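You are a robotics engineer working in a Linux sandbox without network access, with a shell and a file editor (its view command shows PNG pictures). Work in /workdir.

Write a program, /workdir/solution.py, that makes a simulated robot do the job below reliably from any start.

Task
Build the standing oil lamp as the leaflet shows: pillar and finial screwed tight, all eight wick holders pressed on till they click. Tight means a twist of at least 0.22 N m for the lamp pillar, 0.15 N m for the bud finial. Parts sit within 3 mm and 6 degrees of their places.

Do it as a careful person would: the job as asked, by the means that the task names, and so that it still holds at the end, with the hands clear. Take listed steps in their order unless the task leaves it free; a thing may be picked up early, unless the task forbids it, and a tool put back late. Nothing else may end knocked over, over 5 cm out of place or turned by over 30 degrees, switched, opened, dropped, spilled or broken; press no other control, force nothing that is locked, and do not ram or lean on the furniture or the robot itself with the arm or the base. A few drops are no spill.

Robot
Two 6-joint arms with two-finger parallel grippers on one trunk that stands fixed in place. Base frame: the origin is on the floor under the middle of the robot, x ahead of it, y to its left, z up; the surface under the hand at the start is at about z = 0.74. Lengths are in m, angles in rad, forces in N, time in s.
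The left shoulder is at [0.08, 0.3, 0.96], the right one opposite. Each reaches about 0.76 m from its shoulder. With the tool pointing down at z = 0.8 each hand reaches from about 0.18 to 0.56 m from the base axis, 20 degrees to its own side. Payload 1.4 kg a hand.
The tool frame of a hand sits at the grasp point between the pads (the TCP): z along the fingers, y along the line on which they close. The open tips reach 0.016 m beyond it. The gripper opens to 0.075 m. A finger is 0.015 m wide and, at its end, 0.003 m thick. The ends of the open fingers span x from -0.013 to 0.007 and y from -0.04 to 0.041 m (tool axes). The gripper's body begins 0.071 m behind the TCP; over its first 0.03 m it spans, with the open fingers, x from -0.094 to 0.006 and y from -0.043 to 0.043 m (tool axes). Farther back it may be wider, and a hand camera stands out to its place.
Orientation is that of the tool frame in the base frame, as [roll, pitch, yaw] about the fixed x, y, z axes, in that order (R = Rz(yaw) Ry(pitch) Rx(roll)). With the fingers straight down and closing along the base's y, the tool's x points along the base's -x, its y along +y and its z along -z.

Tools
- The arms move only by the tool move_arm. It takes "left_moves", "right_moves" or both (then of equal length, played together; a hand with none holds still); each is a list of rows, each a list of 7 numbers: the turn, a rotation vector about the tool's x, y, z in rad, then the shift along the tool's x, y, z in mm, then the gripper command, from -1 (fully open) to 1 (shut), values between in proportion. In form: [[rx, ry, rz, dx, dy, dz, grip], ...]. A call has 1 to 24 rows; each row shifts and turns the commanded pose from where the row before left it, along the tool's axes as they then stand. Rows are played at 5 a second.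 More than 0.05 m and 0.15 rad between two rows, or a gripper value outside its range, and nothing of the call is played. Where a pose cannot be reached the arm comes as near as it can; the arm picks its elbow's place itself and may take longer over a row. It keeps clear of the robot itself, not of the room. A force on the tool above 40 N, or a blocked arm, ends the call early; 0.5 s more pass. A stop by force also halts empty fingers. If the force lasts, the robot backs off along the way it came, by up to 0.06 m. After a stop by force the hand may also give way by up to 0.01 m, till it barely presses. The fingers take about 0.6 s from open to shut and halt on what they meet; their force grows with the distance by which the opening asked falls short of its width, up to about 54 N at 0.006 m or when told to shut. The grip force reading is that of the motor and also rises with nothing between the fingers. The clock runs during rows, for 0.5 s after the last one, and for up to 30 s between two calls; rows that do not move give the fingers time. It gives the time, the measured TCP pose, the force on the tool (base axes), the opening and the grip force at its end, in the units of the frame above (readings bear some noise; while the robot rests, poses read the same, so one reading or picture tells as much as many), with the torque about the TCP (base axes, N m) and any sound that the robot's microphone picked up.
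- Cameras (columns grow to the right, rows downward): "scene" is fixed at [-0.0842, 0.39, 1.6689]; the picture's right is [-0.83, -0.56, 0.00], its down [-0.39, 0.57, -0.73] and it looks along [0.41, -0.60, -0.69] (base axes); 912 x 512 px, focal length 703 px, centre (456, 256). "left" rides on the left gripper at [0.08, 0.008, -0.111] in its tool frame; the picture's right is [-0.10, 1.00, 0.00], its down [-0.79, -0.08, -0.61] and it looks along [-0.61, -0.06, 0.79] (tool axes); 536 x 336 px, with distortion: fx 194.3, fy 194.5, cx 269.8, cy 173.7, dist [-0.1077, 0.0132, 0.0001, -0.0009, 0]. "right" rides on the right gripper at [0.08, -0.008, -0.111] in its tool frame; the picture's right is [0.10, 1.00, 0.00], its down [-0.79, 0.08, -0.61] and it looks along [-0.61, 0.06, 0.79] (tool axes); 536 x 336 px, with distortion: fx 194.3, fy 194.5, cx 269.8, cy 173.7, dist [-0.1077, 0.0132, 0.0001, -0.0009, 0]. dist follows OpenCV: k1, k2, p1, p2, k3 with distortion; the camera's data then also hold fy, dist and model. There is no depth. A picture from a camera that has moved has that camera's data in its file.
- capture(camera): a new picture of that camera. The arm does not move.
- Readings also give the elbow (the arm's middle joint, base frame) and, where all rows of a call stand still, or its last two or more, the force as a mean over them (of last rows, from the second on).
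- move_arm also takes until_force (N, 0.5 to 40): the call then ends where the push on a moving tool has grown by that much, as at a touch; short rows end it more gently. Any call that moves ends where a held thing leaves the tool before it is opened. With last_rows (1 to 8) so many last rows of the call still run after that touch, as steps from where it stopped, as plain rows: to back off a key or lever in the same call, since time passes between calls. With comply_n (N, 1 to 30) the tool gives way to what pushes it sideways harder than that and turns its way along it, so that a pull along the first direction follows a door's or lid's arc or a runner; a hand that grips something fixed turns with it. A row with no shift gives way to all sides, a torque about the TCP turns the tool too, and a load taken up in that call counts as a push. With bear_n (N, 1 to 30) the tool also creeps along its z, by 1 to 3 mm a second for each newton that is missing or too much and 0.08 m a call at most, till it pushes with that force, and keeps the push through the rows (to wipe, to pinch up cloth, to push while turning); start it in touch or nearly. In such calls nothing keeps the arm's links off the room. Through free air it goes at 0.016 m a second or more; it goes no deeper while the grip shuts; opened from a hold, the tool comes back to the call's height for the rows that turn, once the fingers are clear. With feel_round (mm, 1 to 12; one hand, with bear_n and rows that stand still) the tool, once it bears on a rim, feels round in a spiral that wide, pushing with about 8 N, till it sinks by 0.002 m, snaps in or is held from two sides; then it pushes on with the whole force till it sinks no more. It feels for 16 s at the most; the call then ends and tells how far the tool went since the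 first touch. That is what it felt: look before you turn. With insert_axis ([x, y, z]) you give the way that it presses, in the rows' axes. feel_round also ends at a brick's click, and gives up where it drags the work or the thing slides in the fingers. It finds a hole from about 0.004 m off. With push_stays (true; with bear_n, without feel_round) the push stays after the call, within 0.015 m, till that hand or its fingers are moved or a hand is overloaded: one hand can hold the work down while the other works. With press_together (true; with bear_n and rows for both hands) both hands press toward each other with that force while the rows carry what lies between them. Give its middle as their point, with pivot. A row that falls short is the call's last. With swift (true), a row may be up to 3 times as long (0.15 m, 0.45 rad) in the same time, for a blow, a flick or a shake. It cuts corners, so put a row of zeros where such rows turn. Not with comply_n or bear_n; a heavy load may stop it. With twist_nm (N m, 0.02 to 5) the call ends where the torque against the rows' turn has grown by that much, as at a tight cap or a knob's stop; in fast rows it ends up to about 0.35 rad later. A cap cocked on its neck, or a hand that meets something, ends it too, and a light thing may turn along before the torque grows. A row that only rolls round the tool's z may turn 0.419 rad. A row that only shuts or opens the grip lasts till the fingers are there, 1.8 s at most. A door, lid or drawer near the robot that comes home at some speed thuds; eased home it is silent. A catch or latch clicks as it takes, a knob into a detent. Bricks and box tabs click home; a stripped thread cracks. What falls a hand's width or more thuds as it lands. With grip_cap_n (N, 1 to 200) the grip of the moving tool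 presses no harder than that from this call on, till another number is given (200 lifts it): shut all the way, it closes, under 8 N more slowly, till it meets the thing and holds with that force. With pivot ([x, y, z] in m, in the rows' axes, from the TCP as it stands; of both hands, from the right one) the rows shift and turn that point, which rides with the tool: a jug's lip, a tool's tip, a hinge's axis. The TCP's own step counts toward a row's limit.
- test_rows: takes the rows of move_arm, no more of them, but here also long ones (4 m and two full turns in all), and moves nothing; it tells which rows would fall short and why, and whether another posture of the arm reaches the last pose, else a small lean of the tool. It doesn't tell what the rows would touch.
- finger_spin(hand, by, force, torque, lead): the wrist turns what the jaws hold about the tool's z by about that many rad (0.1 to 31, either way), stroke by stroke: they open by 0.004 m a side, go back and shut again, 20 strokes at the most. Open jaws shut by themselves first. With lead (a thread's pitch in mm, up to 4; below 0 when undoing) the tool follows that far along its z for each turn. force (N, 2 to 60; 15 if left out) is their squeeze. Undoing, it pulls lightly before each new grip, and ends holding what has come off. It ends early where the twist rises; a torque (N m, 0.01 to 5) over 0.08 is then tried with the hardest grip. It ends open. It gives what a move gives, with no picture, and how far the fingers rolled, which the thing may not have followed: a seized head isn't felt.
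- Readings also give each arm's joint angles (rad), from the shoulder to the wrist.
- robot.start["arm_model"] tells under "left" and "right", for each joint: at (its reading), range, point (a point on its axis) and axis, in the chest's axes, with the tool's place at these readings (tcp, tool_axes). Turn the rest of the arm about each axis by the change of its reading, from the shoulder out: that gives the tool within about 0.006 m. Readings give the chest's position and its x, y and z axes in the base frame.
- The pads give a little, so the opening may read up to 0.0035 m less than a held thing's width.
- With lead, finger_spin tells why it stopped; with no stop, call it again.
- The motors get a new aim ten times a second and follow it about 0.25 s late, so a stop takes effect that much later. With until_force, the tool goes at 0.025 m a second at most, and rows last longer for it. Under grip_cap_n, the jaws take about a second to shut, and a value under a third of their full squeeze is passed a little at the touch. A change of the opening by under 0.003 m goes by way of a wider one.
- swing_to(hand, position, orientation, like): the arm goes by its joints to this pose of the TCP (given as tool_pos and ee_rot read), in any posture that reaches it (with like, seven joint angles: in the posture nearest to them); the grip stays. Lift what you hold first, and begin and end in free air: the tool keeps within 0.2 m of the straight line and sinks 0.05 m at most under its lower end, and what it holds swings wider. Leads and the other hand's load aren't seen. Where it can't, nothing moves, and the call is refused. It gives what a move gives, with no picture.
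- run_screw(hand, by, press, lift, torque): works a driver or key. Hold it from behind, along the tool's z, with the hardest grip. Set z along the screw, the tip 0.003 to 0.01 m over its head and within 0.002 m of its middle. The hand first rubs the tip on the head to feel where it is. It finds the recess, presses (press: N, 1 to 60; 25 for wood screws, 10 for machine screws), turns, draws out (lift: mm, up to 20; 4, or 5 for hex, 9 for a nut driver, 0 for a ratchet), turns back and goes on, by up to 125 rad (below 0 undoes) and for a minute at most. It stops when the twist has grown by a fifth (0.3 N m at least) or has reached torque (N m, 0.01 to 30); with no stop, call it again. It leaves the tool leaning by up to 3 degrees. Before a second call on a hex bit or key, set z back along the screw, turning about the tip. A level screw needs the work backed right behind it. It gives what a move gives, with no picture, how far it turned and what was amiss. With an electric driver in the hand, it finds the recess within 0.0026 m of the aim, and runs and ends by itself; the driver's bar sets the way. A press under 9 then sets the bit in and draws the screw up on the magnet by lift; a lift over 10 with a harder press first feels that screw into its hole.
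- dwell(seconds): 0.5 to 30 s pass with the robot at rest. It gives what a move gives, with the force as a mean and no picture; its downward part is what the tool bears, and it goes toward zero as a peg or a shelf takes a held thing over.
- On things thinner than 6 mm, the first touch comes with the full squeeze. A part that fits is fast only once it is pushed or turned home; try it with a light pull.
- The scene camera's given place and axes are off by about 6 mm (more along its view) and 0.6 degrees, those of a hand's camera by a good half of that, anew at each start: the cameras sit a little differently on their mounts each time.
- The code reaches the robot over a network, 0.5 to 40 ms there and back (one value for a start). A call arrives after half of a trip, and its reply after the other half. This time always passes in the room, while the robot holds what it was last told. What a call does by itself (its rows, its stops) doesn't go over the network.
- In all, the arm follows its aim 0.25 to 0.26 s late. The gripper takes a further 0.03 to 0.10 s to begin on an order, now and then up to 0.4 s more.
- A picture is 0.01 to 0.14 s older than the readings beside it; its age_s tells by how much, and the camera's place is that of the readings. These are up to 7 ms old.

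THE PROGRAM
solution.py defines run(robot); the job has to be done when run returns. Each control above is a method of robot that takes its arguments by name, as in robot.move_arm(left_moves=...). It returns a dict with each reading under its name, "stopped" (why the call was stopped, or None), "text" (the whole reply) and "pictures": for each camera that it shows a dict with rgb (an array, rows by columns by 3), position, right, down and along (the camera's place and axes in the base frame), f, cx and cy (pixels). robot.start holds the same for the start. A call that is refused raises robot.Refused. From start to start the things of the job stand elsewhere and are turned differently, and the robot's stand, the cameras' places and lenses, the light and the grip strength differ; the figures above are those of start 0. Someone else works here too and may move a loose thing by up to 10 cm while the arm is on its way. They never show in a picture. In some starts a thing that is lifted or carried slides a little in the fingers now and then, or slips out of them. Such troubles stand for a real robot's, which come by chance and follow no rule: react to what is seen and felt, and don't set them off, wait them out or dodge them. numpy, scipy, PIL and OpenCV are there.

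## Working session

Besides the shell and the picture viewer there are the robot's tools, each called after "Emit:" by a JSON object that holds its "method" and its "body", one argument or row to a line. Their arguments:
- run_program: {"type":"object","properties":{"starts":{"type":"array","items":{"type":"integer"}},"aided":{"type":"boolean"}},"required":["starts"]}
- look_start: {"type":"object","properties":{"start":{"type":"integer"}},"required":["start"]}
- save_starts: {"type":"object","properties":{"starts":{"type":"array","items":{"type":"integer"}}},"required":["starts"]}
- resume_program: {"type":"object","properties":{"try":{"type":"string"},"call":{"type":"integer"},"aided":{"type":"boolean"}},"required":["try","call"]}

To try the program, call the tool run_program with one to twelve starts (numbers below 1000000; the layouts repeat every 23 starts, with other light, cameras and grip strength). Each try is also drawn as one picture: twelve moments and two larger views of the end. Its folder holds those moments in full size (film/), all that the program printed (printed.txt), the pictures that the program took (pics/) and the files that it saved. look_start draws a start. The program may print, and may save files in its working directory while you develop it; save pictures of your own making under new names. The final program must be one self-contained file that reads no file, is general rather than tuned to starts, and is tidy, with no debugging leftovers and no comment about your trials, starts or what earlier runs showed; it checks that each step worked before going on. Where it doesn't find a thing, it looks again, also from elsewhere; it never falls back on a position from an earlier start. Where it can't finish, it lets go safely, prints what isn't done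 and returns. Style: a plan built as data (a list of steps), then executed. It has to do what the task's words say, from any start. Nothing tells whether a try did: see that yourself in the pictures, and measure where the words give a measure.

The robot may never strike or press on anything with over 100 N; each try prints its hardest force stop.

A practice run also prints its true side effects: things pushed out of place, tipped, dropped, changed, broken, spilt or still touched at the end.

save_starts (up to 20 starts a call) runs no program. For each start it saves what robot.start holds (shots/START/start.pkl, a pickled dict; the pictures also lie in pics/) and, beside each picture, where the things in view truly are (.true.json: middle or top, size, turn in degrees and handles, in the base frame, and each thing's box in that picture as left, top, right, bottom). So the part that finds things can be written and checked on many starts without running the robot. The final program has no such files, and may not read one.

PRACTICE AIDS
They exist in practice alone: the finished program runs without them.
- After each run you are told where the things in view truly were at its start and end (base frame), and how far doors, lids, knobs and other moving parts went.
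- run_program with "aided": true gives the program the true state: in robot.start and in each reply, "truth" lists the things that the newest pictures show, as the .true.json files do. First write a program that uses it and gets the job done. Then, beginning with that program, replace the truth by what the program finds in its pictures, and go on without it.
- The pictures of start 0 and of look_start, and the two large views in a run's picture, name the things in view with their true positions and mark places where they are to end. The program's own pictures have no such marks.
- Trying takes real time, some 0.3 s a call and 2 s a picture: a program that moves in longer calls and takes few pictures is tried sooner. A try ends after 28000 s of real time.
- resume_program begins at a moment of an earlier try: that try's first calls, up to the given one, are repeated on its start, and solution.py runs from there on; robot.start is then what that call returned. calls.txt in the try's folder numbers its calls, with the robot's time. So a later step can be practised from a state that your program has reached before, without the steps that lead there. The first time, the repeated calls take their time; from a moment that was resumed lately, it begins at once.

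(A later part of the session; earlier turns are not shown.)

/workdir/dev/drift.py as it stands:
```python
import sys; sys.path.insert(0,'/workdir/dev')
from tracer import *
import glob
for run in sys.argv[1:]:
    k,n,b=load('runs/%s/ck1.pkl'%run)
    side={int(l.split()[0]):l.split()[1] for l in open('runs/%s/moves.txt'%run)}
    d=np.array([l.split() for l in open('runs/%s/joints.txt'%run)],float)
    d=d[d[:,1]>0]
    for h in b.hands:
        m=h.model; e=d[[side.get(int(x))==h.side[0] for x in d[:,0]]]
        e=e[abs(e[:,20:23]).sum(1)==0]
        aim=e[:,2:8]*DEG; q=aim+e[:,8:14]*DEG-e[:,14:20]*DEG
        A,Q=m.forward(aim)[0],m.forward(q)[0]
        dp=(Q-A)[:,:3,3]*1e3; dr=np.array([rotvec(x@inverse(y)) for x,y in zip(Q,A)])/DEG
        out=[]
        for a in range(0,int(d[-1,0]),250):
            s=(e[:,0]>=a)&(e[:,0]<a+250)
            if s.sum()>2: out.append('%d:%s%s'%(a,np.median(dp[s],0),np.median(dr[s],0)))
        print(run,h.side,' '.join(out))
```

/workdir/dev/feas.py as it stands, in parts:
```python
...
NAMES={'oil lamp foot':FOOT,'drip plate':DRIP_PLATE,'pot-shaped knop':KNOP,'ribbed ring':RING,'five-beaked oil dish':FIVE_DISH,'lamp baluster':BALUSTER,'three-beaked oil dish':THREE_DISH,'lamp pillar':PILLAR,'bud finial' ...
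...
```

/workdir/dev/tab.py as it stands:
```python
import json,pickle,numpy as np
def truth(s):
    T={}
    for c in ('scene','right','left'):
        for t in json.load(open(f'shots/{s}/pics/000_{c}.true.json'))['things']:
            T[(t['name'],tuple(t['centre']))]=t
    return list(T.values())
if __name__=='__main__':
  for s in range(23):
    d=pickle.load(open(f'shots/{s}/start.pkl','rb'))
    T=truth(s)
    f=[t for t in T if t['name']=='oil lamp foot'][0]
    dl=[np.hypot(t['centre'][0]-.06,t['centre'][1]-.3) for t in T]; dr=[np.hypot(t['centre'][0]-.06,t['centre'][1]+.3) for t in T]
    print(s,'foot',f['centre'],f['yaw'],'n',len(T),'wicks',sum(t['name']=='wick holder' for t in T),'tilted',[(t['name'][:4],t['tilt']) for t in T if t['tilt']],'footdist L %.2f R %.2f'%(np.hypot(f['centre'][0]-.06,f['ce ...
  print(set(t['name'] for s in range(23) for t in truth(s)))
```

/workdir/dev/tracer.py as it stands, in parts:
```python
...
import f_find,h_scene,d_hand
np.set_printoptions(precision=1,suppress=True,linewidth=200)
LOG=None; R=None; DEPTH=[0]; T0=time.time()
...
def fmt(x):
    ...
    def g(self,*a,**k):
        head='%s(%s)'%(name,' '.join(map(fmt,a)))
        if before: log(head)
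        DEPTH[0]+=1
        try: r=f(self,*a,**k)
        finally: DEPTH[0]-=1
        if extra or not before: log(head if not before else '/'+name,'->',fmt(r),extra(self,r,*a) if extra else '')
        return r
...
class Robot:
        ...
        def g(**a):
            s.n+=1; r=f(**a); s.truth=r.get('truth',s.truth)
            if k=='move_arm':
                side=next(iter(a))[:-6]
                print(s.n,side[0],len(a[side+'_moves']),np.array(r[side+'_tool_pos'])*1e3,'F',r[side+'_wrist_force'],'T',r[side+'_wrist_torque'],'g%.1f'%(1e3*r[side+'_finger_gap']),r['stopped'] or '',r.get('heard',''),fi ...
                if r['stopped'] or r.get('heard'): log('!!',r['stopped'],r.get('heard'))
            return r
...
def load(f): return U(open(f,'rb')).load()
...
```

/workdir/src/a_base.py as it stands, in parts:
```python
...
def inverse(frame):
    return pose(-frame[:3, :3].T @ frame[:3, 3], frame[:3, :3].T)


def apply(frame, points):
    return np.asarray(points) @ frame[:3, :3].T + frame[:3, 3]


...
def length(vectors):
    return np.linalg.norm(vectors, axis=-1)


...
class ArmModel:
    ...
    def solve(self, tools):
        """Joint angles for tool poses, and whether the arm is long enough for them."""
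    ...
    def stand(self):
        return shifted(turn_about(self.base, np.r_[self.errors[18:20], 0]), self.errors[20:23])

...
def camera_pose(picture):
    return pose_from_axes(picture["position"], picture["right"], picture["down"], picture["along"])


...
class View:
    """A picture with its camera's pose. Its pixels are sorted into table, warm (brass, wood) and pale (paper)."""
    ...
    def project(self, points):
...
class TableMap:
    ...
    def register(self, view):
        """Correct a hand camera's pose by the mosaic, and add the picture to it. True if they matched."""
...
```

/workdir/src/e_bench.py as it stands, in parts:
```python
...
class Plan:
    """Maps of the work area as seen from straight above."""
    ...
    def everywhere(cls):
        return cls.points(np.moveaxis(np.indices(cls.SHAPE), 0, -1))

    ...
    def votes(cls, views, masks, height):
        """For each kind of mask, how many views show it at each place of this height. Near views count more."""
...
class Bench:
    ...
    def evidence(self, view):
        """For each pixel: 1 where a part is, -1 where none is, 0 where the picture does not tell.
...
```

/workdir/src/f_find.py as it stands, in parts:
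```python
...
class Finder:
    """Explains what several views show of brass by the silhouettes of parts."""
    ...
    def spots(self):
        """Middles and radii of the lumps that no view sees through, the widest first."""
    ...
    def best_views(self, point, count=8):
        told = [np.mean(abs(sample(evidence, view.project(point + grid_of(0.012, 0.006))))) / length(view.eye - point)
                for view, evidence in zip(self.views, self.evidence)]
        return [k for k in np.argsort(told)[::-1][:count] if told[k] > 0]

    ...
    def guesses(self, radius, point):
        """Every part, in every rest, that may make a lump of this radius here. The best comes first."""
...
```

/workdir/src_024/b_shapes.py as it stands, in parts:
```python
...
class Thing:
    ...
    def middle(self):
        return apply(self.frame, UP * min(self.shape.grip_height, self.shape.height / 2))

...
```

Emit:
{"method": "run_program", "body": {
  "starts": [0,3,5,6,8,10,11,12],
  "aided": true
}}

```text
start 0: the program ran to its end; ended at 127 s after 76 calls; force stops 0; side effects: none; picture: runs/030_start0/film.png
truly, at the start (base frame, m): oil lamp foot middle [0.44, -0.35, 0.797], turned -81.0 degrees; drip plate middle [0.45, -0.505, 0.752], turned -90.0 degrees; pot-shaped knop middle [0.313, -0.215, 0.755], turned 178.0 degrees; ribbed ring middle [0.422, -0.014, 0.749], turned -72.0 degrees; five-beaked oil dish middle [0.428, -0.17, 0.752], turned -90.0 degrees; lamp baluster middle [0.548, -0.113, 0.756], turned -40.0 degrees; three-beaked oil dish middle [0.45, -0.67, 0.751], turned 86.0 degrees; lamp pillar middle [0.331, -0.573, 0.804], turned -10.0 degrees; bud finial middle [0.31, -0.681, 0.764], turned 163.0 degrees; wick holder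 middle [0.219, -0.263, 0.755], turned -85.0 degrees; wick holder middle [0.218, -0.563, 0.755], turned 172.0 degrees; wick holder middle [0.228, -0.158, 0.755], turned 114.0 degrees; wick holder middle [0.278, -0.638, 0.755], turned 111.0 degrees; wick holder middle [0.523, -0.165, 0.755], turned -111.0 degrees; wick holder middle [0.264, -0.117, 0.755], turned -75.0 degrees; wick holder middle [0.311, -0.167, 0.755], turned -170.0 degrees
truly, at the end (base frame, m): oil lamp foot middle [0.44, -0.35, 0.797], turned -81.0 degrees; drip plate middle [0.45, -0.505, 0.752], turned -90.0 degrees; pot-shaped knop middle [0.313, -0.215, 0.755], turned 178.0 degrees; ribbed ring middle [0.422, -0.014, 0.749], turned -72.0 degrees; five-beaked oil dish middle [0.428, -0.17, 0.752], turned -90.0 degrees; lamp baluster middle [0.548, -0.113, 0.756], turned -40.0 degrees; three-beaked oil dish middle [0.45, -0.67, 0.751], turned 86.0 degrees; lamp pillar middle [0.331, -0.573, 0.804], turned -10.0 degrees; wick holder middle [0.219, -0.263, 0.755], turned -85.0 degrees; wick holder middle [0.228, -0.158, 0.755], turned 114.0 degrees; wick holder middle [0.523, -0.165, 0.755], turned -111.0 degrees; wick holder middle [0.264, -0.117, 0.755], turned -75.0 degrees; wick holder middle [0.311, -0.167, 0.755], turned -170.0 degrees; wick holder middle [0.285, -0.542, 0.755], turned -62.0 degrees; leaflet middle [0.619, -0.409, 0.883], turned -92.0 degrees; wick holder board middle [0.293, -0.35, 0.748], turned -90.0 degrees
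done 76 calls 281 s

start 3: the program ran to its end; ended at 232 s after 149 calls; force stops 0; side effects: none; picture: runs/030_start3/film.png
truly, at the start (base frame, m): oil lamp foot middle [0.554, -0.35, 0.797], turned -3.0 degrees; drip plate middle [0.533, -0.499, 0.752], turned -91.0 degrees; pot-shaped knop middle [0.405, -0.141, 0.755], turned -56.0 degrees; ribbed ring middle [0.599, -0.015, 0.749], turned 98.0 degrees; five-beaked oil dish middle [0.527, -0.19, 0.752], turned 1.0 degrees; lamp baluster middle [0.371, -0.212, 0.756], turned -138.0 degrees; three-beaked oil dish middle [0.588, -0.663, 0.751], turned -137.0 degrees; lamp pillar middle [0.473, -0.642, 0.804], turned 33.0 degrees; bud finial middle [0.445, -0.703, 0.764], turned 124.0 degrees; wick holder middle [0.303, -0.116, 0.755], turned -61.0 degrees; wick holder middle [0.415, -0.447, 0.755], turned 44.0 degrees; wick holder middle [0.382, -0.447, 0.755], turned -10.0 degrees; wick holder middle [0.448, -0.456, 0.755], turned 25.0 degrees; wick holder middle [0.34, -0.124, 0.755], turned 89.0 degrees; wick holder middle [0.337, -0.416, 0.755], turned 137.0 degrees; wick holder middle [0.424, -0.264, 0.767], turned -41.0 degrees
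truly, at the end (base frame, m): oil lamp foot middle [0.554, -0.35, 0.797], turned -3.0 degrees; drip plate middle [0.533, -0.499, 0.752], turned -91.0 degrees; pot-shaped knop middle [0.405, -0.141, 0.755], turned -56.0 degrees; ribbed ring middle [0.599, -0.015, 0.749], turned 98.0 degrees; five-beaked oil dish middle [0.527, -0.19, 0.752], turned 1.0 degrees; lamp baluster middle [0.371, -0.212, 0.756], turned -138.0 degrees; three-beaked oil dish middle [0.588, -0.663, 0.751], turned -137.0 degrees; lamp pillar middle [0.473, -0.642, 0.804], turned 33.0 degrees; bud finial middle [0.445, -0.703, 0.764], turned 124.0 degrees; wick holder middle [0.303, -0.116, 0.755], turned -61.0 degrees; wick holder middle [0.415, -0.447, 0.755], turned 44.0 degrees; wick holder middle [0.382, -0.447, 0.755], turned -10.0 degrees; wick holder middle [0.448, -0.456, 0.755], turned 25.0 degrees; wick holder middle [0.34, -0.124, 0.755], turned 89.0 degrees; wick holder middle [0.337, -0.416, 0.755], turned 137.0 degrees; wick holder middle [0.424, -0.264, 0.767], turned -41.0 degrees
done 149 calls 351 s

start 5: the program ran to its end; ended at 129 s after 80 calls; force stops 0; side effects: none; picture: runs/030_start5/film.png
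truly, at the start (base frame, m): oil lamp foot middle [0.56, -0.289, 0.797], turned -95.0 degrees; drip plate middle [0.57, -0.473, 0.752], turned -85.0 degrees; pot-shaped knop middle [0.347, -0.122, 0.755], turned -31.0 degrees; ribbed ring middle [0.402, -0.009, 0.749], turned -84.0 degrees; five-beaked oil dish middle [0.557, -0.118, 0.752], turned -90.0 degrees; lamp baluster middle [0.518, 0.04, 0.756], turned 25.0 degrees; three-beaked oil dish middle [0.496, -0.678, 0.751], turned 116.0 degrees; lamp pillar middle [0.424, -0.514, 0.804], turned -11.0 degrees; bud finial middle [0.312, -0.225, 0.764], turned -141.0 degrees; wick holder middle [0.334, -0.516, 0.755], turned 146.0 degrees; wick holder middle [0.418, -0.149, 0.755], turned 90.0 degrees; wick holder middle [0.368, -0.392, 0.767], turned 16.0 degrees; wick holder middle [0.429, -0.094, 0.755], turned -43.0 degrees; wick holder middle [0.472, -0.392, 0.755], turned -146.0 degrees; wick holder middle [0.446, 0.039, 0.755], turned 167.0 degrees; wick holder middle [0.43, -0.229, 0.767], turned 45.0 degrees
truly, at the end (base frame, m): oil lamp foot middle [0.56, -0.289, 0.797], turned -95.0 degrees; drip plate middle [0.57, -0.473, 0.752], turned -85.0 degrees; pot-shaped knop middle [0.347, -0.122, 0.755], turned -31.0 degrees; ribbed ring middle [0.402, -0.009, 0.749], turned -84.0 degrees; five-beaked oil dish middle [0.557, -0.118, 0.752], turned -90.0 degrees; lamp baluster middle [0.518, 0.04, 0.756], turned 25.0 degrees; three-beaked oil dish middle [0.496, -0.678, 0.751], turned 116.0 degrees; lamp pillar middle [0.424, -0.514, 0.804], turned -11.0 degrees; bud finial middle [0.312, -0.225, 0.764], turned -141.0 degrees; wick holder middle [0.334, -0.516, 0.755], turned 146.0 degrees; wick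 holder middle [0.418, -0.149, 0.755], turned 90.0 degrees; wick holder middle [0.368, -0.392, 0.767], turned 16.0 degrees; wick holder middle [0.429, -0.094, 0.755], turned -43.0 degrees; wick holder middle [0.472, -0.392, 0.755], turned -146.0 degrees; wick holder middle [0.446, 0.039, 0.755], turned 167.0 degrees; wick holder middle [0.43, -0.229, 0.767], turned 45.0 degrees
done 80 calls 280 s

start 6: the program ran to its end; ended at 329 s after 218 calls; force stops 0; side effects: none; picture: runs/030_start6/film.png
truly, at the start (base frame, m): oil lamp foot middle [0.592, -0.206, 0.797], turned -90.0 degrees; drip plate middle [0.611, -0.35, 0.752], turned -97.0 degrees; pot-shaped knop middle [0.38, -0.061, 0.755], turned -50.0 degrees; ribbed ring middle [0.528, 0.111, 0.749], turned 76.0 degrees; five-beaked oil dish middle [0.589, -0.026, 0.752], turned -88.0 degrees; lamp baluster middle [0.432, 0.044, 0.756], turned -163.0 degrees; three-beaked oil dish middle [0.559, -0.63, 0.751], turned -38.0 degrees; lamp pillar middle [0.721, -0.46, 0.804], turned 150.0 degrees; bud finial middle [0.552, -0.502, 0.764], turned 31.0 degrees; wick holder middle [0.447, -0.263, 0.767], turned 29.0 degrees; wick holder middle [0.381, -0.136, 0.755], turned 171.0 degrees; wick holder middle [0.364, -0.177, 0.755], turned 132.0 degrees; wick holder middle [0.377, -0.348, 0.755], turned 67.0 degrees; wick holder middle [0.473, 0.152, 0.755], turned 3.0 degrees; wick holder middle [0.478, -0.365, 0.755], turned 119.0 degrees; wick holder middle [0.475, -0.274, 0.767], turned 178.0 degrees
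truly, at the end (base frame, m): oil lamp foot middle [0.592, -0.206, 0.797], turned -90.0 degrees; drip plate middle [0.611, -0.35, 0.752], turned -97.0 degrees; pot-shaped knop middle [0.38, -0.061, 0.755], turned -50.0 degrees; ribbed ring middle [0.528, 0.111, 0.749], turned 76.0 degrees; five-beaked oil dish middle [0.589, -0.026, 0.752], turned -88.0 degrees; lamp baluster middle [0.432, 0.044, 0.756], turned -163.0 degrees; three-beaked oil dish middle [0.559, -0.63, 0.751], turned -38.0 degrees; lamp pillar middle [0.721, -0.46, 0.804], turned 150.0 degrees; bud finial middle [0.552, -0.502, 0.764], turned 31.0 degrees; wick holder middle [0.447, -0.263, 0.767], turned 29.0 degrees; wick holder middle [0.381, -0.136, 0.755], turned 171.0 degrees; wick holder middle [0.364, -0.177, 0.755], turned 132.0 degrees; wick holder middle [0.377, -0.348, 0.755], turned 67.0 degrees; wick holder middle [0.473, 0.152, 0.755], turned 3.0 degrees; wick holder middle [0.478, -0.365, 0.755], turned 119.0 degrees; wick holder middle [0.475, -0.274, 0.767], turned 178.0 degrees
done 218 calls 449 s

start 8: the program ran to its end; ended at 129 s after 79 calls; force stops 0; side effects: none; picture: runs/030_start8/film.png
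truly, at the start (base frame, m): oil lamp foot middle [0.469, -0.353, 0.797], turned -90.0 degrees; drip plate middle [0.494, -0.519, 0.752], turned 51.0 degrees; pot-shaped knop middle [0.367, -0.156, 0.755], turned -92.0 degrees; ribbed ring middle [0.343, -0.073, 0.749], turned -45.0 degrees; five-beaked oil dish middle [0.48, -0.186, 0.752], turned -85.0 degrees; lamp baluster middle [0.443, -0.009, 0.756], turned 128.0 degrees; three-beaked oil dish middle [0.448, -0.682, 0.751], turned 20.0 degrees; lamp pillar middle [0.291, -0.553, 0.804], turned -128.0 degrees; bud finial middle [0.267, -0.439, 0.764], turned -113.0 degrees; wick holder middle [0.298, -0.606, 0.755], turned -15.0 degrees; wick holder middle [0.266, -0.226, 0.755], turned -96.0 degrees; wick holder middle [0.318, -0.416, 0.768], turned -39.0 degrees; wick holder middle [0.324, -0.459, 0.755], turned -134.0 degrees; wick holder middle [0.292, -0.188, 0.755], turned 129.0 degrees; wick holder middle [0.269, -0.1, 0.755], turned -65.0 degrees; wick holder middle [0.277, -0.308, 0.755], turned 101.0 degrees
truly, at the end (base frame, m): oil lamp foot middle [0.469, -0.353, 0.797], turned -90.0 degrees; drip plate middle [0.494, -0.519, 0.752], turned 51.0 degrees; pot-shaped knop middle [0.367, -0.156, 0.755], turned -92.0 degrees; ribbed ring middle [0.343, -0.073, 0.749], turned -45.0 degrees; five-beaked oil dish middle [0.48, -0.186, 0.752], turned -85.0 degrees; lamp baluster middle [0.443, -0.009, 0.756], turned 128.0 degrees; three-beaked oil dish middle [0.448, -0.682, 0.751], turned 20.0 degrees; lamp pillar middle [0.291, -0.553, 0.804], turned -128.0 degrees; bud finial middle [0.267, -0.439, 0.764], turned -113.0 degrees; wick holder middle [0.298, -0.606, 0.755], turned -15.0 degrees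; wick holder middle [0.266, -0.226, 0.755], turned -96.0 degrees; wick holder middle [0.318, -0.416, 0.768], turned -39.0 degrees; wick holder middle [0.324, -0.459, 0.755], turned -134.0 degrees; wick holder middle [0.292, -0.188, 0.755], turned 129.0 degrees; wick holder middle [0.269, -0.1, 0.755], turned -65.0 degrees; wick holder middle [0.277, -0.308, 0.755], turned 101.0 degrees
done 79 calls 299 s

start 10: the program ran to its end; ended at 131 s after 80 calls; force stops 0; side effects: none; picture: runs/030_start10/film.png
truly, at the start (base frame, m): oil lamp foot middle [0.454, 0.056, 0.797], turned -93.0 degrees; drip plate middle [0.462, -0.101, 0.752], turned -85.0 degrees; pot-shaped knop middle [0.316, 0.189, 0.755], turned -70.0 degrees; ribbed ring middle [0.508, 0.403, 0.749], turned -47.0 degrees; five-beaked oil dish middle [0.448, 0.227, 0.752], turned -83.0 degrees; lamp baluster middle [0.323, 0.375, 0.756], turned -32.0 degrees; three-beaked oil dish middle [0.349, -0.224, 0.751], turned -88.0 degrees; lamp pillar middle [0.266, -0.109, 0.804], turned 28.0 degrees; bud finial middle [0.364, -0.318, 0.764], turned -156.0 degrees; wick holder middle [0.452, 0.349, 0.755], turned -29.0 degrees; wick holder middle [0.229, 0.262, 0.755], turned -43.0 degrees; wick holder middle [0.214, -0.191, 0.755], turned -84.0 degrees; wick holder middle [0.326, 0.282, 0.755], turned 31.0 degrees; wick holder middle [0.339, 0.248, 0.755], turned -90.0 degrees; wick holder middle [0.251, -0.175, 0.755], turned 156.0 degrees; wick holder middle [0.467, -0.238, 0.755], turned -45.0 degrees
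truly, at the end (base frame, m): oil lamp foot middle [0.454, 0.056, 0.797], turned -93.0 degrees; drip plate middle [0.462, -0.101, 0.752], turned -85.0 degrees; pot-shaped knop middle [0.316, 0.189, 0.755], turned -70.0 degrees; ribbed ring middle [0.508, 0.403, 0.749], turned -47.0 degrees; five-beaked oil dish middle [0.448, 0.227, 0.752], turned -83.0 degrees; lamp baluster middle [0.323, 0.375, 0.756], turned -32.0 degrees; three-beaked oil dish middle [0.349, -0.224, 0.751], turned -88.0 degrees; lamp pillar middle [0.266, -0.109, 0.804], turned 28.0 degrees; bud finial middle [0.364, -0.318, 0.764], turned -156.0 degrees; wick holder middle [0.452, 0.349, 0.755], turned -29.0 degrees; wick holder middle [0.214, -0.191, 0.755], turned -84.0 degrees; wick holder middle [0.326, 0.282, 0.755], turned 31.0 degrees; wick holder middle [0.339, 0.248, 0.755], turned -90.0 degrees; wick holder middle [0.251, -0.175, 0.755], turned 156.0 degrees; wick holder middle [0.467, -0.238, 0.755], turned -45.0 degrees; wick holder middle [0.256, -0.252, 0.755], turned 11.0 degrees
done 80 calls 303 s

start 11: the program ran to its end; ended at 128 s after 79 calls; force stops 0; side effects: none; picture: runs/030_start11/film.png
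truly, at the start (base frame, m): oil lamp foot middle [0.531, -0.164, 0.797], turned -89.0 degrees; drip plate middle [0.572, -0.32, 0.752], turned -89.0 degrees; pot-shaped knop middle [0.386, 0.013, 0.755], turned -99.0 degrees; ribbed ring middle [0.322, 0.018, 0.749], turned -133.0 degrees; five-beaked oil dish middle [0.515, 0.041, 0.752], turned -82.0 degrees; lamp baluster middle [0.363, 0.104, 0.756], turned -92.0 degrees; three-beaked oil dish middle [0.472, -0.46, 0.751], turned -61.0 degrees; lamp pillar middle [0.364, -0.468, 0.804], turned 120.0 degrees; bud finial middle [0.388, -0.326, 0.764], turned 142.0 degrees; wick holder middle [0.444, 0.167, 0.755], turned -61.0 degrees; wick holder middle [0.388, -0.254, 0.755], turned 4.0 degrees; wick holder middle [0.342, -0.181, 0.767], turned 88.0 degrees; wick holder middle [0.306, -0.37, 0.755], turned 105.0 degrees; wick holder middle [0.335, -0.118, 0.767], turned -172.0 degrees; wick holder middle [0.513, -0.066, 0.755], turned 178.0 degrees; wick holder middle [0.335, -0.318, 0.755], turned -149.0 degrees
truly, at the end (base frame, m): oil lamp foot middle [0.531, -0.164, 0.797], turned -89.0 degrees; drip plate middle [0.572, -0.32, 0.752], turned -89.0 degrees; pot-shaped knop middle [0.386, 0.013, 0.755], turned -99.0 degrees; ribbed ring middle [0.322, 0.018, 0.749], turned -133.0 degrees; five-beaked oil dish middle [0.515, 0.041, 0.752], turned -82.0 degrees; lamp baluster middle [0.363, 0.104, 0.756], turned -92.0 degrees; three-beaked oil dish middle [0.472, -0.46, 0.751], turned -61.0 degrees; lamp pillar middle [0.364, -0.468, 0.804], turned 120.0 degrees; bud finial middle [0.388, -0.326, 0.764], turned 142.0 degrees; wick holder middle [0.444, 0.167, 0.755], turned -61.0 degrees; wick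 holder middle [0.388, -0.254, 0.755], turned 4.0 degrees; wick holder middle [0.342, -0.181, 0.767], turned 88.0 degrees; wick holder middle [0.306, -0.37, 0.755], turned 105.0 degrees; wick holder middle [0.335, -0.118, 0.767], turned -172.0 degrees; wick holder middle [0.335, -0.318, 0.755], turned -149.0 degrees; wick holder middle [0.314, -0.25, 0.755], turned -168.0 degrees
done 79 calls 287 s

start 12: the program ran to its end; ended at 130 s after 80 calls; force stops 0; side effects: none; picture: runs/030_start12/film.png
truly, at the start (base frame, m): oil lamp foot middle [0.429, -0.3, 0.797], turned 80.0 degrees; drip plate middle [0.277, -0.62, 0.752], turned 87.0 degrees; pot-shaped knop middle [0.307, -0.087, 0.755], turned 25.0 degrees; ribbed ring middle [0.252, 0.0, 0.749], turned -114.0 degrees; five-beaked oil dish middle [0.442, -0.111, 0.752], turned -82.0 degrees; lamp baluster middle [0.445, 0.046, 0.756], turned -42.0 degrees; three-beaked oil dish middle [0.455, -0.699, 0.751], turned 90.0 degrees; lamp pillar middle [0.505, -0.563, 0.804], turned -169.0 degrees; bud finial middle [0.289, -0.48, 0.764], turned -176.0 degrees; wick holder middle [0.515, -0.438, 0.755], turned -83.0 degrees; wick holder middle [0.208, -0.1, 0.755], turned -61.0 degrees; wick holder middle [0.25, -0.168, 0.755], turned -70.0 degrees; wick holder middle [0.404, -0.487, 0.755], turned -146.0 degrees; wick holder middle [0.334, -0.476, 0.755], turned -163.0 degrees; wick holder middle [0.244, -0.094, 0.755], turned 42.0 degrees; wick holder middle [0.254, -0.255, 0.767], turned 148.0 degrees
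truly, at the end (base frame, m): oil lamp foot middle [0.429, -0.3, 0.797], turned 80.0 degrees; drip plate middle [0.277, -0.62, 0.752], turned 87.0 degrees; pot-shaped knop middle [0.307, -0.087, 0.755], turned 25.0 degrees; ribbed ring middle [0.252, 0.0, 0.749], turned -114.0 degrees; five-beaked oil dish middle [0.442, -0.111, 0.752], turned -82.0 degrees; lamp baluster middle [0.445, 0.046, 0.756], turned -42.0 degrees; three-beaked oil dish middle [0.455, -0.699, 0.751], turned 90.0 degrees; lamp pillar middle [0.505, -0.563, 0.804], turned -169.0 degrees; bud finial middle [0.289, -0.48, 0.764], turned -176.0 degrees; wick holder middle [0.515, -0.438, 0.755], turned -83.0 degrees; wick holder middle [0.208, -0.1, 0.755], turned -61.0 degrees; wick holder middle [0.25, -0.168, 0.755], turned -70.0 degrees; wick holder middle [0.404, -0.487, 0.755], turned -146.0 degrees; wick holder middle [0.334, -0.476, 0.755], turned -163.0 degrees; wick holder middle [0.244, -0.094, 0.755], turned 42.0 degrees; wick holder middle [0.254, -0.255, 0.767], turned 148.0 degrees
done 80 calls 297 s
```

```bash
cd /workdir; cat > dev/cmp.py <<'EOF'
import sys; sys.path.insert(0,'/workdir/dev')
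from tracer import *
from feas import NAMES
import tab
for run in sys.argv[1:]:
    k,n,b=load('runs/%s/ck1.pkl'%run); s=int(run.split('start')[1])%23
    T={(t['name'],tuple(t['centre'])):t for t in tab.truth(s)+load('runs/%s/truth1.pkl'%run) if t['name'] in NAMES}
    out=[]; things=b.lamp+b.loose
    for t in T.values():
        c=np.array(t['centre'][:2]); d=min([length(x.middle[:2]-c) for x in things if x.shape is NAMES[t['name']]],default=1)
        if d>.026: out.append('MISS %s %s z%.3f'%(t['name'],c,t['foot_top_z'][0]))
    print(run,'tours',b.tours,'found',len(things),'holders',sum(x.shape is HOLDER for x in things),'lying',[fmt(x) for x in things if not x.upright],'strays',[fmt(x) for x in b.strays],out)
EOF
sed -i 's/np.set_printoptions(precision=1/np.set_printoptions(precision=1/' dev/tracer.py; export OMP_NUM_THREADS=1; python dev/cmp.py 030_start{0,3,5,6,8,10,11,12}; python dev/drift.py 030_start{0,3,6} | head -20
```

```text
030_start0 right 0:[ 0.4 -0.3 -0.5][-0.1  0.1 -0.2]
030_start0 left 0:[ 0.4 -0.  -0.3][ 0.   0.2 -0.1]
030_start3 right 0:[ 0.1 -0.1  0. ][-0.1  0.1 -0.1]
030_start3 left 0:[-0.2 -0.1 -0.2][0.1 0.1 0. ]
030_start6 right 0:[ 0.2 -0.  -0.4][0.  0.  0.1]
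030_start6 left 0:[-0.1 -0.2 -0.1][0.  0.1 0. ]
Traceback (most recent call last):
  File "/workdir/dev/cmp.py", line 7, in <module>
    T={(t['name'],tuple(t['centre'])):t for t in tab.truth(s)+load('runs/%s/truth1.pkl'%run) if t['name'] in NAMES}
                                                              ~~~~^^^^^^^^^^^^^^^^^^^^^^^^^^
  File "/workdir/dev/tracer.py", line 60, in load
    def load(f): return U(open(f,'rb')).load()
                          ~~~~^^^^^^^^
FileNotFoundError: [Errno 2] No such file or directory: 'runs/030_start0/truth1.pkl'
```

```bash
cd /workdir; sed -i "s/truth1.pkl/truth_end.pkl/" dev/cmp.py; export OMP_NUM_THREADS=1; python dev/cmp.py 030_start{0,3,5,6,8,10,11,12}
```

```text
030_start0 tours 1 found 17 holders 8 lying [] strays [] []
030_start3 tours 2 found 17 holders 8 lying [] strays [] []
030_start5 tours 1 found 17 holders 8 lying [] strays [] []
030_start6 tours 3 found 16 holders 7 lying [] strays [] []
030_start8 tours 1 found 17 holders 8 lying [] strays [] []
030_start10 tours 1 found 17 holders 8 lying [] strays [] []
030_start11 tours 1 found 17 holders 8 lying [] strays [] ['MISS drip plate [ 0.6 -0.3] z0.740', 'MISS three-beaked oil dish [ 0.5 -0.5] z0.740', 'MISS lamp pillar [ 0.4 -0.5] z0.740', 'MISS wick holder [ 0.3 -0.4] z0.740']
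030_start12 tours 1 found 17 holders 8 lying [] strays [] []
```

```bash
cd /workdir; export OMP_NUM_THREADS=1; python - <<'EOF'
import sys; sys.path.insert(0,'/workdir/dev')
from tracer import *
for r in ('030_start6','030_start3','030_start11'):
    k,n,b=load('runs/%s/ck1.pkl'%r); print([fmt(x) for x in b.loose+b.lamp]); print(b.bench.board[:3,3],b.bench.stand[:3,3])
EOF
ls runs/030_start6/film runs/030_start6/pics | head -30
```

```text
['five-b@[593.2 -20.5 740. ]/36', 'drip p@[ 610.5 -344.   740. ]/0', 'three-@[ 562.2 -617.   740. ]/108', 'knop@[379.3 -59.3 740. ]/0', 'ribbed@[524.5 112.7 740. ]/0', 'pillar@[ 723. -453.  740.]/0', 'finial@[ 556.2 -496.7  740. ]/0', 'balust@[429.5  46.  740. ]/0', 'wick h@[ 472.2 -270.   752. ]/0', 'wick h@[471.2 152.7 740. ]/0', 'wick h@[ 364.7 -175.3  740. ]/0', 'wick h@[ 381.5 -134.   740. ]/0', 'wick h@[ 381.5 -345.3  740. ]/0', 'wick h@[ 482.  -361.2  740. ]/0', 'wick h@[ 446. -260.  752.]/0', 'foot@[ 591.5 -201.3  740. ]/0']
[ 0.5 -0.2  0.7] [ 0.8 -0.2  0.7]
['five-b@[ 518.5 -186.3  740. ]/50', 'drip p@[ 519.8 -501.8  740. ]/0', 'three-@[ 577.8 -670.5  740. ]/12', 'knop@[ 398.5 -146.   740. ]/0', 'ribbed@[592.8 -24.  740. ]/0', 'pillar@[ 461.3 -644.   740. ]/0', 'balust@[ 364.5 -216.   740. ]/0', 'finial@[ 432.  -705.2  740. ]/0', 'wick h@[ 334.8 -128.   740. ]/0', 'wick h@[ 297.5 -120.   740. ]/0', 'wick h@[ 329.5 -418.8  740. ]/0', 'wick h@[ 438.8 -459.3  740. ]/0', 'wick h@[ 310.  -519.2  740. ]/0', 'wick h@[ 415.  -269.3  752. ]/0', 'wick h@[ 405.5 -449.5  740. ]/0', 'wick h@[ 372.2 -448.8  740. ]/0', 'foot@[ 544.6 -354.3  740. ]/0']
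[ 0.4 -0.4  0.7] [ 0.7 -0.4  0.7]
['five-b@[504.5  26.8 740. ]/43', 'drip p@[ 543.  -333.3  740. ]/0', 'three-@[ 444.3 -463.8  740. ]/84', 'knop@[370.    0.7 740. ]/0', 'ribbed@[306.7   7.3 740. ]/0', 'pillar@[ 337. -475.  740.]/0', 'finial@[ 364.  -334.5  740. ]/0', 'balust@[350.7  91.3 740. ]/0', 'wick h@[ 321.5 -191.5  752. ]/0', 'wick h@[ 366.  -263.3  740. ]/0', 'wick h@[ 292.7 -258.   740. ]/0', 'wick h@[433.5 151.2 740. ]/0', 'wick h@[ 280.8 -376.8  740. ]/0', 'wick h@[ 312. -326.  740.]/0', 'wick h@[494.2 -80.5 740. ]/0', 'wick h@[ 316.8 -128.8  752. ]/0', 'foot@[ 514.2 -177.5  740. ]/0']
[ 0.4 -0.1  0.7] [ 0.7 -0.1  0.7]
runs/030_start6/film:
00_0s.png
01_20s.png
02_40s.png
03_51s.png
04_71s.png
05_122s.png
06_144s.png
07_171s.png
08_200s.png
09_236s.png
10_282s.png
11_329s.png

runs/030_start6/pics:
000_left.json
000_left.png
000_right.json
000_right.png
000_scene.json
000_scene.png
006_right.json
006_right.png
010_right.json
010_right.png
013_right.json
013_right.png
017_right.json
017_right.png
021_right.json
```

View /workdir/runs/030_start6/film.png

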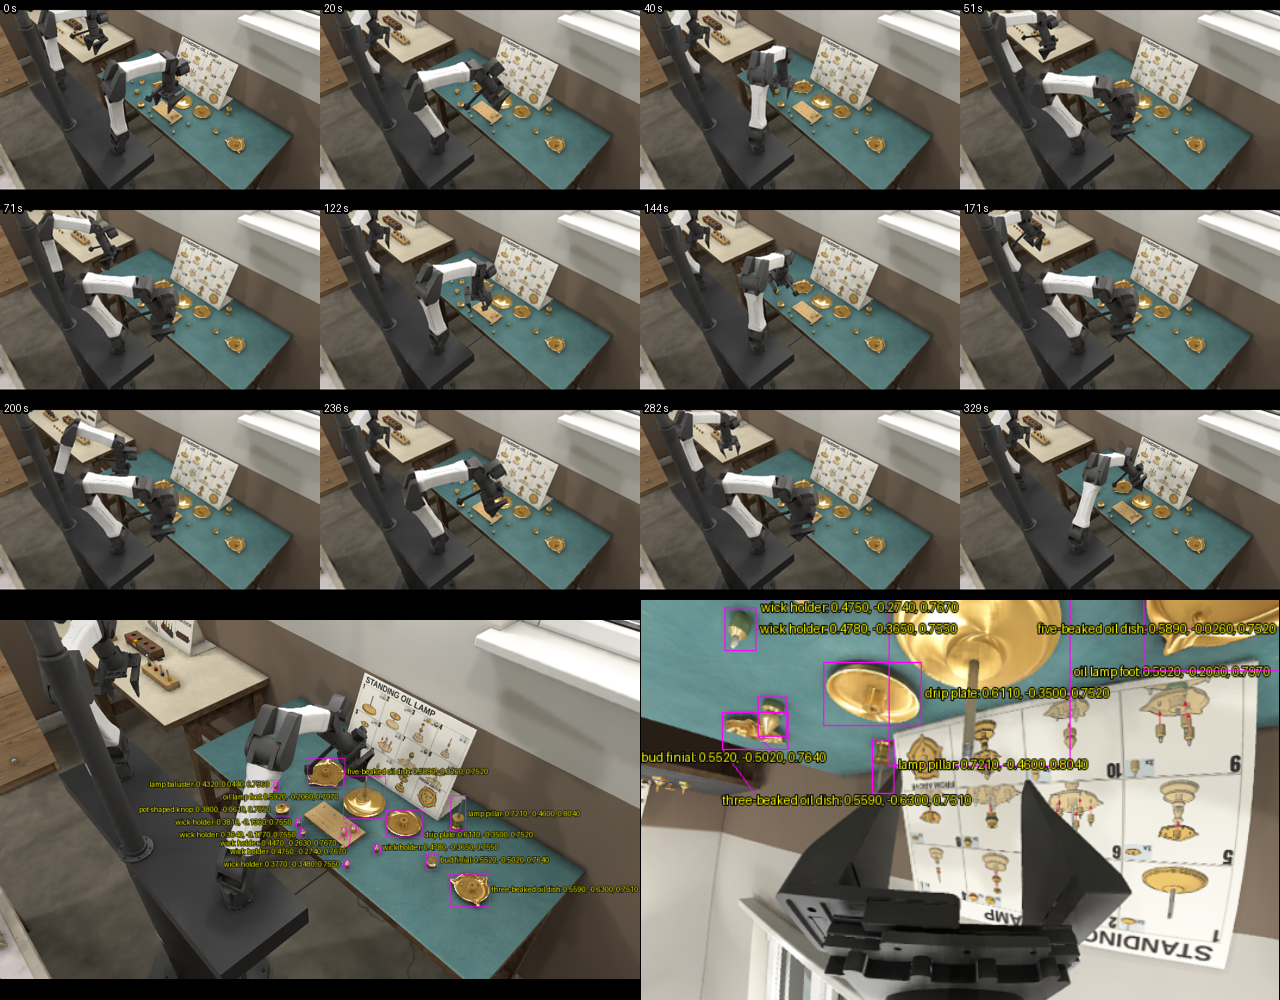

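```bash
cd /workdir; ls runs/030_start6/pics | grep png | tr '\n' ' '; python - <<'EOF'
import cv2,numpy as np,glob
fs=sorted(glob.glob('runs/030_start6/pics/*.png'))
a=cv2.imread('runs/030_start6/pics/000_scene.png')
fs=[f for f in fs if 'right' in f]
ims=[cv2.imread(f) for f in (fs[4],fs[5],fs[6],fs[7])]
cv2.imwrite('view/t.png',np.vstack([np.hstack(ims[:2]),np.hstack(ims[2:])]))
EOF
```

```text
000_left.png 000_right.png 000_scene.png 006_right.png 010_right.png 013_right.png 017_right.png 021_right.png 025_right.png 028_right.png 032_right.png 035_right.png 039_right.png 043_right.png 047_left.png 050_left.png 054_left.png 057_left.png 061_left.png 064_left.png 068_left.png 072_left.png 077_left.png 080_left.png 084_left.png 088_right.png 092_right.png 096_right.png 099_right.png 103_right.png 106_right.png 110_right.png 114_right.png 119_right.png 122_right.png 126_right.png 129_left.png 134_left.png 137_left.png 141_left.png 144_left.png 147_left.png 151_left.png 154_left.png 157_left.png 161_left.png 165_left.png 169_right.png 172_right.png 175_right.png 179_right.png 182_right.png 185_right.png 188_right.png 192_right.png 195_right.png 198_right.png 201_right.png 205_left.png 208_left.png 211_left.png 215_left.png 219_left.png 222_left.png 225_left.png 229_left.png 233_left.png 237_left.png 240_left.png 244_right.png 248_right.png 
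```

View /workdir/view/t.png

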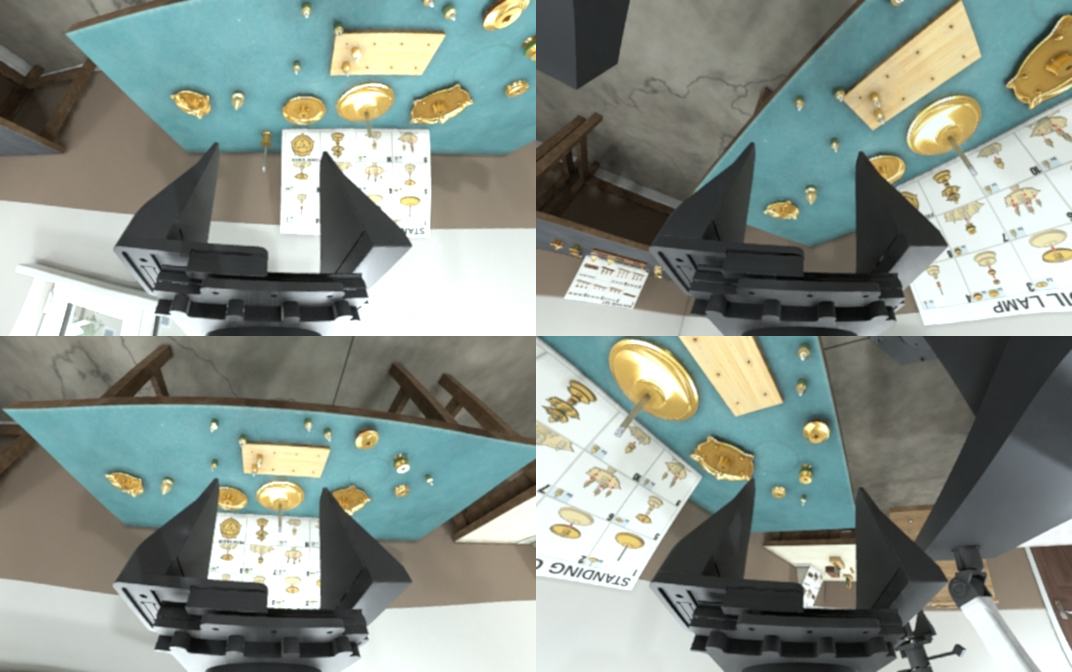

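```bash
cd /workdir; cat runs/030_start6/pics/006_right.json | head -c 600; cat > dev/vw.py <<'EOF'
import sys,glob,json; sys.path.insert(0,'/workdir/dev')
from tracer import *
def view(b,f,gap=.075):
    d=json.load(open(f[:-3]+'json')); d['rgb']=cv2.imread(f)[...,::-1]; side='right' if 'right' in f else 'left'; m=next(h.model for h in b.hands if h.side==side)
    q=m.solve(camera_pose(d)@inverse(m.mount))[0]
    v=View(d,m,{side+'_joint angles':np.insert(q,2,0),side+'_finger_gap':gap}); b.map.register(v); v.n=int(f.split('/')[-1].split('_')[0]); return v
def tour(run,t=0):
    k,n,b=load('runs/%s/ck1.pkl'%run); fs=sorted(f for f in glob.glob('runs/%s/pics/*.png'%run) if '/000_' not in f); fs.sort(key=lambda f:int(f.split('/')[-1].split('_')[0]))
    groups=[[]]
    for f in fs:
        if groups[-1] and 'left' in groups[-1][-1] and 'right' in f: groups.append([])
        groups[-1].append(f)
    return b,[view(b,f) for f in groups[t][:22]]
EOF
cat > /tmp/t.py <<'EOF'
import sys; sys.path.insert(0,'/workdir/dev')
from vw import *
b,V=tour('030_start6'); F=Finder(b.bench,V); Bd=b.bench.board
for r,p in F.spots():
    if length(p-Bd[:3,3])<.13: print('%.1f'%(r*1e3),p*1e3,apply(inverse(Bd),p)*1e3,[(g[3].name[:5],round(g[0]*1e6),round(g[1],2),g[2][2,2].round(1)) for g in F.guesses(r,p)[:3]])
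places=Plan.everywhere(); masks=[(e[...,0]>0,e[...,0]<0) for e in F.evidence]; full,empty=Plan.votes(V,masks,.009)
c=np.int32((apply(Bd,(-.05,-.09,0))[:2]-Plan.ORIGIN)/Plan.CELL); w=np.s_[c[0]-8:c[0]+9,c[1]-8:c[1]+9]
np.set_printoptions(precision=0); print(full[w].round().astype(int)); print(empty[w].round().astype(int))
ims=[]
for k in F.best_views(apply(Bd,(-.05,-.09,.01)),8):
    u,v=np.int32(V[k].project(apply(Bd,(-.05,-.09,.01)))); g=lambda im:cv2.resize(cv2.getRectSubPix(np.uint8(im),(40,40),(int(u),int(v))),None,fx=4,fy=4,interpolation=0)
    ims.append(np.vstack([g(V[k].rgb[...,::-1])]+[g(np.dstack([F.evidence[k][...,l]*127+127]*3)) for l in (0,1)]))
cv2.imwrite('view/t.png',np.hstack(ims))
EOF
OMP_NUM_THREADS=1 python /tmp/t.py
```

```text
{"position": [0.2148, -0.4012, 1.0822], "right": [-0.7132, 0.7009, -0.0071], "down": [0.5125, 0.5284, 0.6768], "along": [0.4781, 0.4791, -0.7362], "f": 194.3, "cx": 269.8, "cy": 173.7, "fy": 194.5, "dist": [-0.1077, 0.0132, 0.0001, -0.0009, 0], "model": "radial", "age_s": 0.02}6.5 [ 444. -260.  752.] [-14. -52.  12.] [('wick ', 3017, np.float64(0.69), np.float64(1.0)), ('wick ', 2561, np.float64(0.67), np.float64(0.0)), ('pilla', 1466, np.float64(0.21), np.float64(-1.0))]
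6.0 [ 472. -270.  752.] [ 14. -62.  12.] [('wick ', 3666, np.float64(0.84), np.float64(1.0)), ('pilla', 3578, np.float64(0.35), np.float64(-1.0)), ('wick ', 1849, np.float64(0.58), np.float64(0.0))]
5.7 [ 364. -174.  740.] [-94.  34.   0.] [('wick ', 2404, np.float64(0.62), np.float64(1.0)), ('wick ', 143, np.float64(0.16), np.float64(0.0)), ('balus', 0, np.float64(-0.52), np.float64(1.0))]
5.4 [ 382. -134.  740.] [-76.  74.   0.] [('wick ', 2796, np.float64(0.66), np.float64(1.0)), ('wick ', 188, np.float64(0.18), np.float64(0.0)), ('balus', 0, np.float64(-0.49), np.float64(1.0))]
[[0 0 0 0 0 0 0 0 0 0 0 0 0 0 0 0 0]
 [0 0 0 0 0 0 0 0 0 0 0 0 0 0 0 0 0]
 [0 0 0 0 0 0 0 0 0 0 0 0 0 0 0 0 0]
 [0 0 0 0 0 0 0 0 0 0 0 0 0 0 0 0 0]
 [0 0 0 0 0 0 0 0 1 1 1 1 1 1 1 1 1]
 [0 0 0 0 0 0 0 1 2 3 5 4 3 2 1 1 0]
 [0 0 0 0 0 0 0 2 4 5 5 4 4 2 1 0 0]
 [0 0 0 0 0 0 1 3 3 3 2 2 2 2 1 0 0]
 [0 0 0 0 1 1 2 3 2 1 0 0 0 0 1 0 0]
 [0 0 1 1 1 1 3 2 1 0 0 0 0 0 0 0 0]
 [0 0 1 0 0 2 3 2 0 0 0 0 0 0 0 0 0]
 [0 0 0 0 0 1 2 0 0 0 0 0 0 0 0 0 0]
 [1 0 0 0 0 1 1 0 0 0 0 0 0 0 0 0 0]
 [0 0 0 0 0 1 0 0 0 0 0 0 0 0 0 0 0]
 [0 0 0 0 0 1 0 0 0 0 0 0 0 0 0 0 0]
 [0 0 0 0 0 0 0 0 0 0 0 0 0 0 0 0 0]
 [0 0 0 0 0 0 0 0 0 0 0 0 0 0 0 0 0]]
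[[7 7 7 7 7 7 7 7 7 7 7 7 7 7 7 7 7]
 [7 7 7 7 7 7 7 7 7 7 7 7 7 7 7 7 7]
 [7 7 7 7 7 7 7 7 7 7 7 7 7 7 7 7 7]
 [7 7 7 7 7 7 7 7 7 7 7 7 7 7 7 7 7]
 [7 7 7 7 7 7 7 7 6 6 6 6 6 6 6 6 6]
 [7 7 7 7 7 7 7 5 4 3 1 3 4 4 5 6 6]
 [7 7 7 7 7 7 6 4 1 0 0 0 1 2 4 5 6]
 [7 7 7 6 6 6 5 1 0 0 0 0 0 1 3 5 6]
 [7 6 6 6 6 6 3 0 0 0 0 0 0 0 1 3 6]
 [6 6 6 6 6 5 3 0 0 0 0 0 0 0 0 2 4]
 [6 6 6 6 5 4 3 0 0 0 0 0 0 0 0 0 1]
 [6 6 6 6 5 4 3 0 0 0 0 0 0 0 0 0 0]
 [6 6 6 6 5 4 3 0 0 0 0 0 0 0 0 0 0]
 [6 6 6 5 5 4 3 1 0 0 0 0 0 0 0 0 0]
 [6 6 6 5 5 4 4 1 0 0 0 0 0 0 0 0 0]
 [6 6 6 6 5 5 4 2 0 0 0 0 0 0 0 0 0]
 [6 6 6 6 5 5 5 3 0 0 0 0 0 0 0 0 0]]
```

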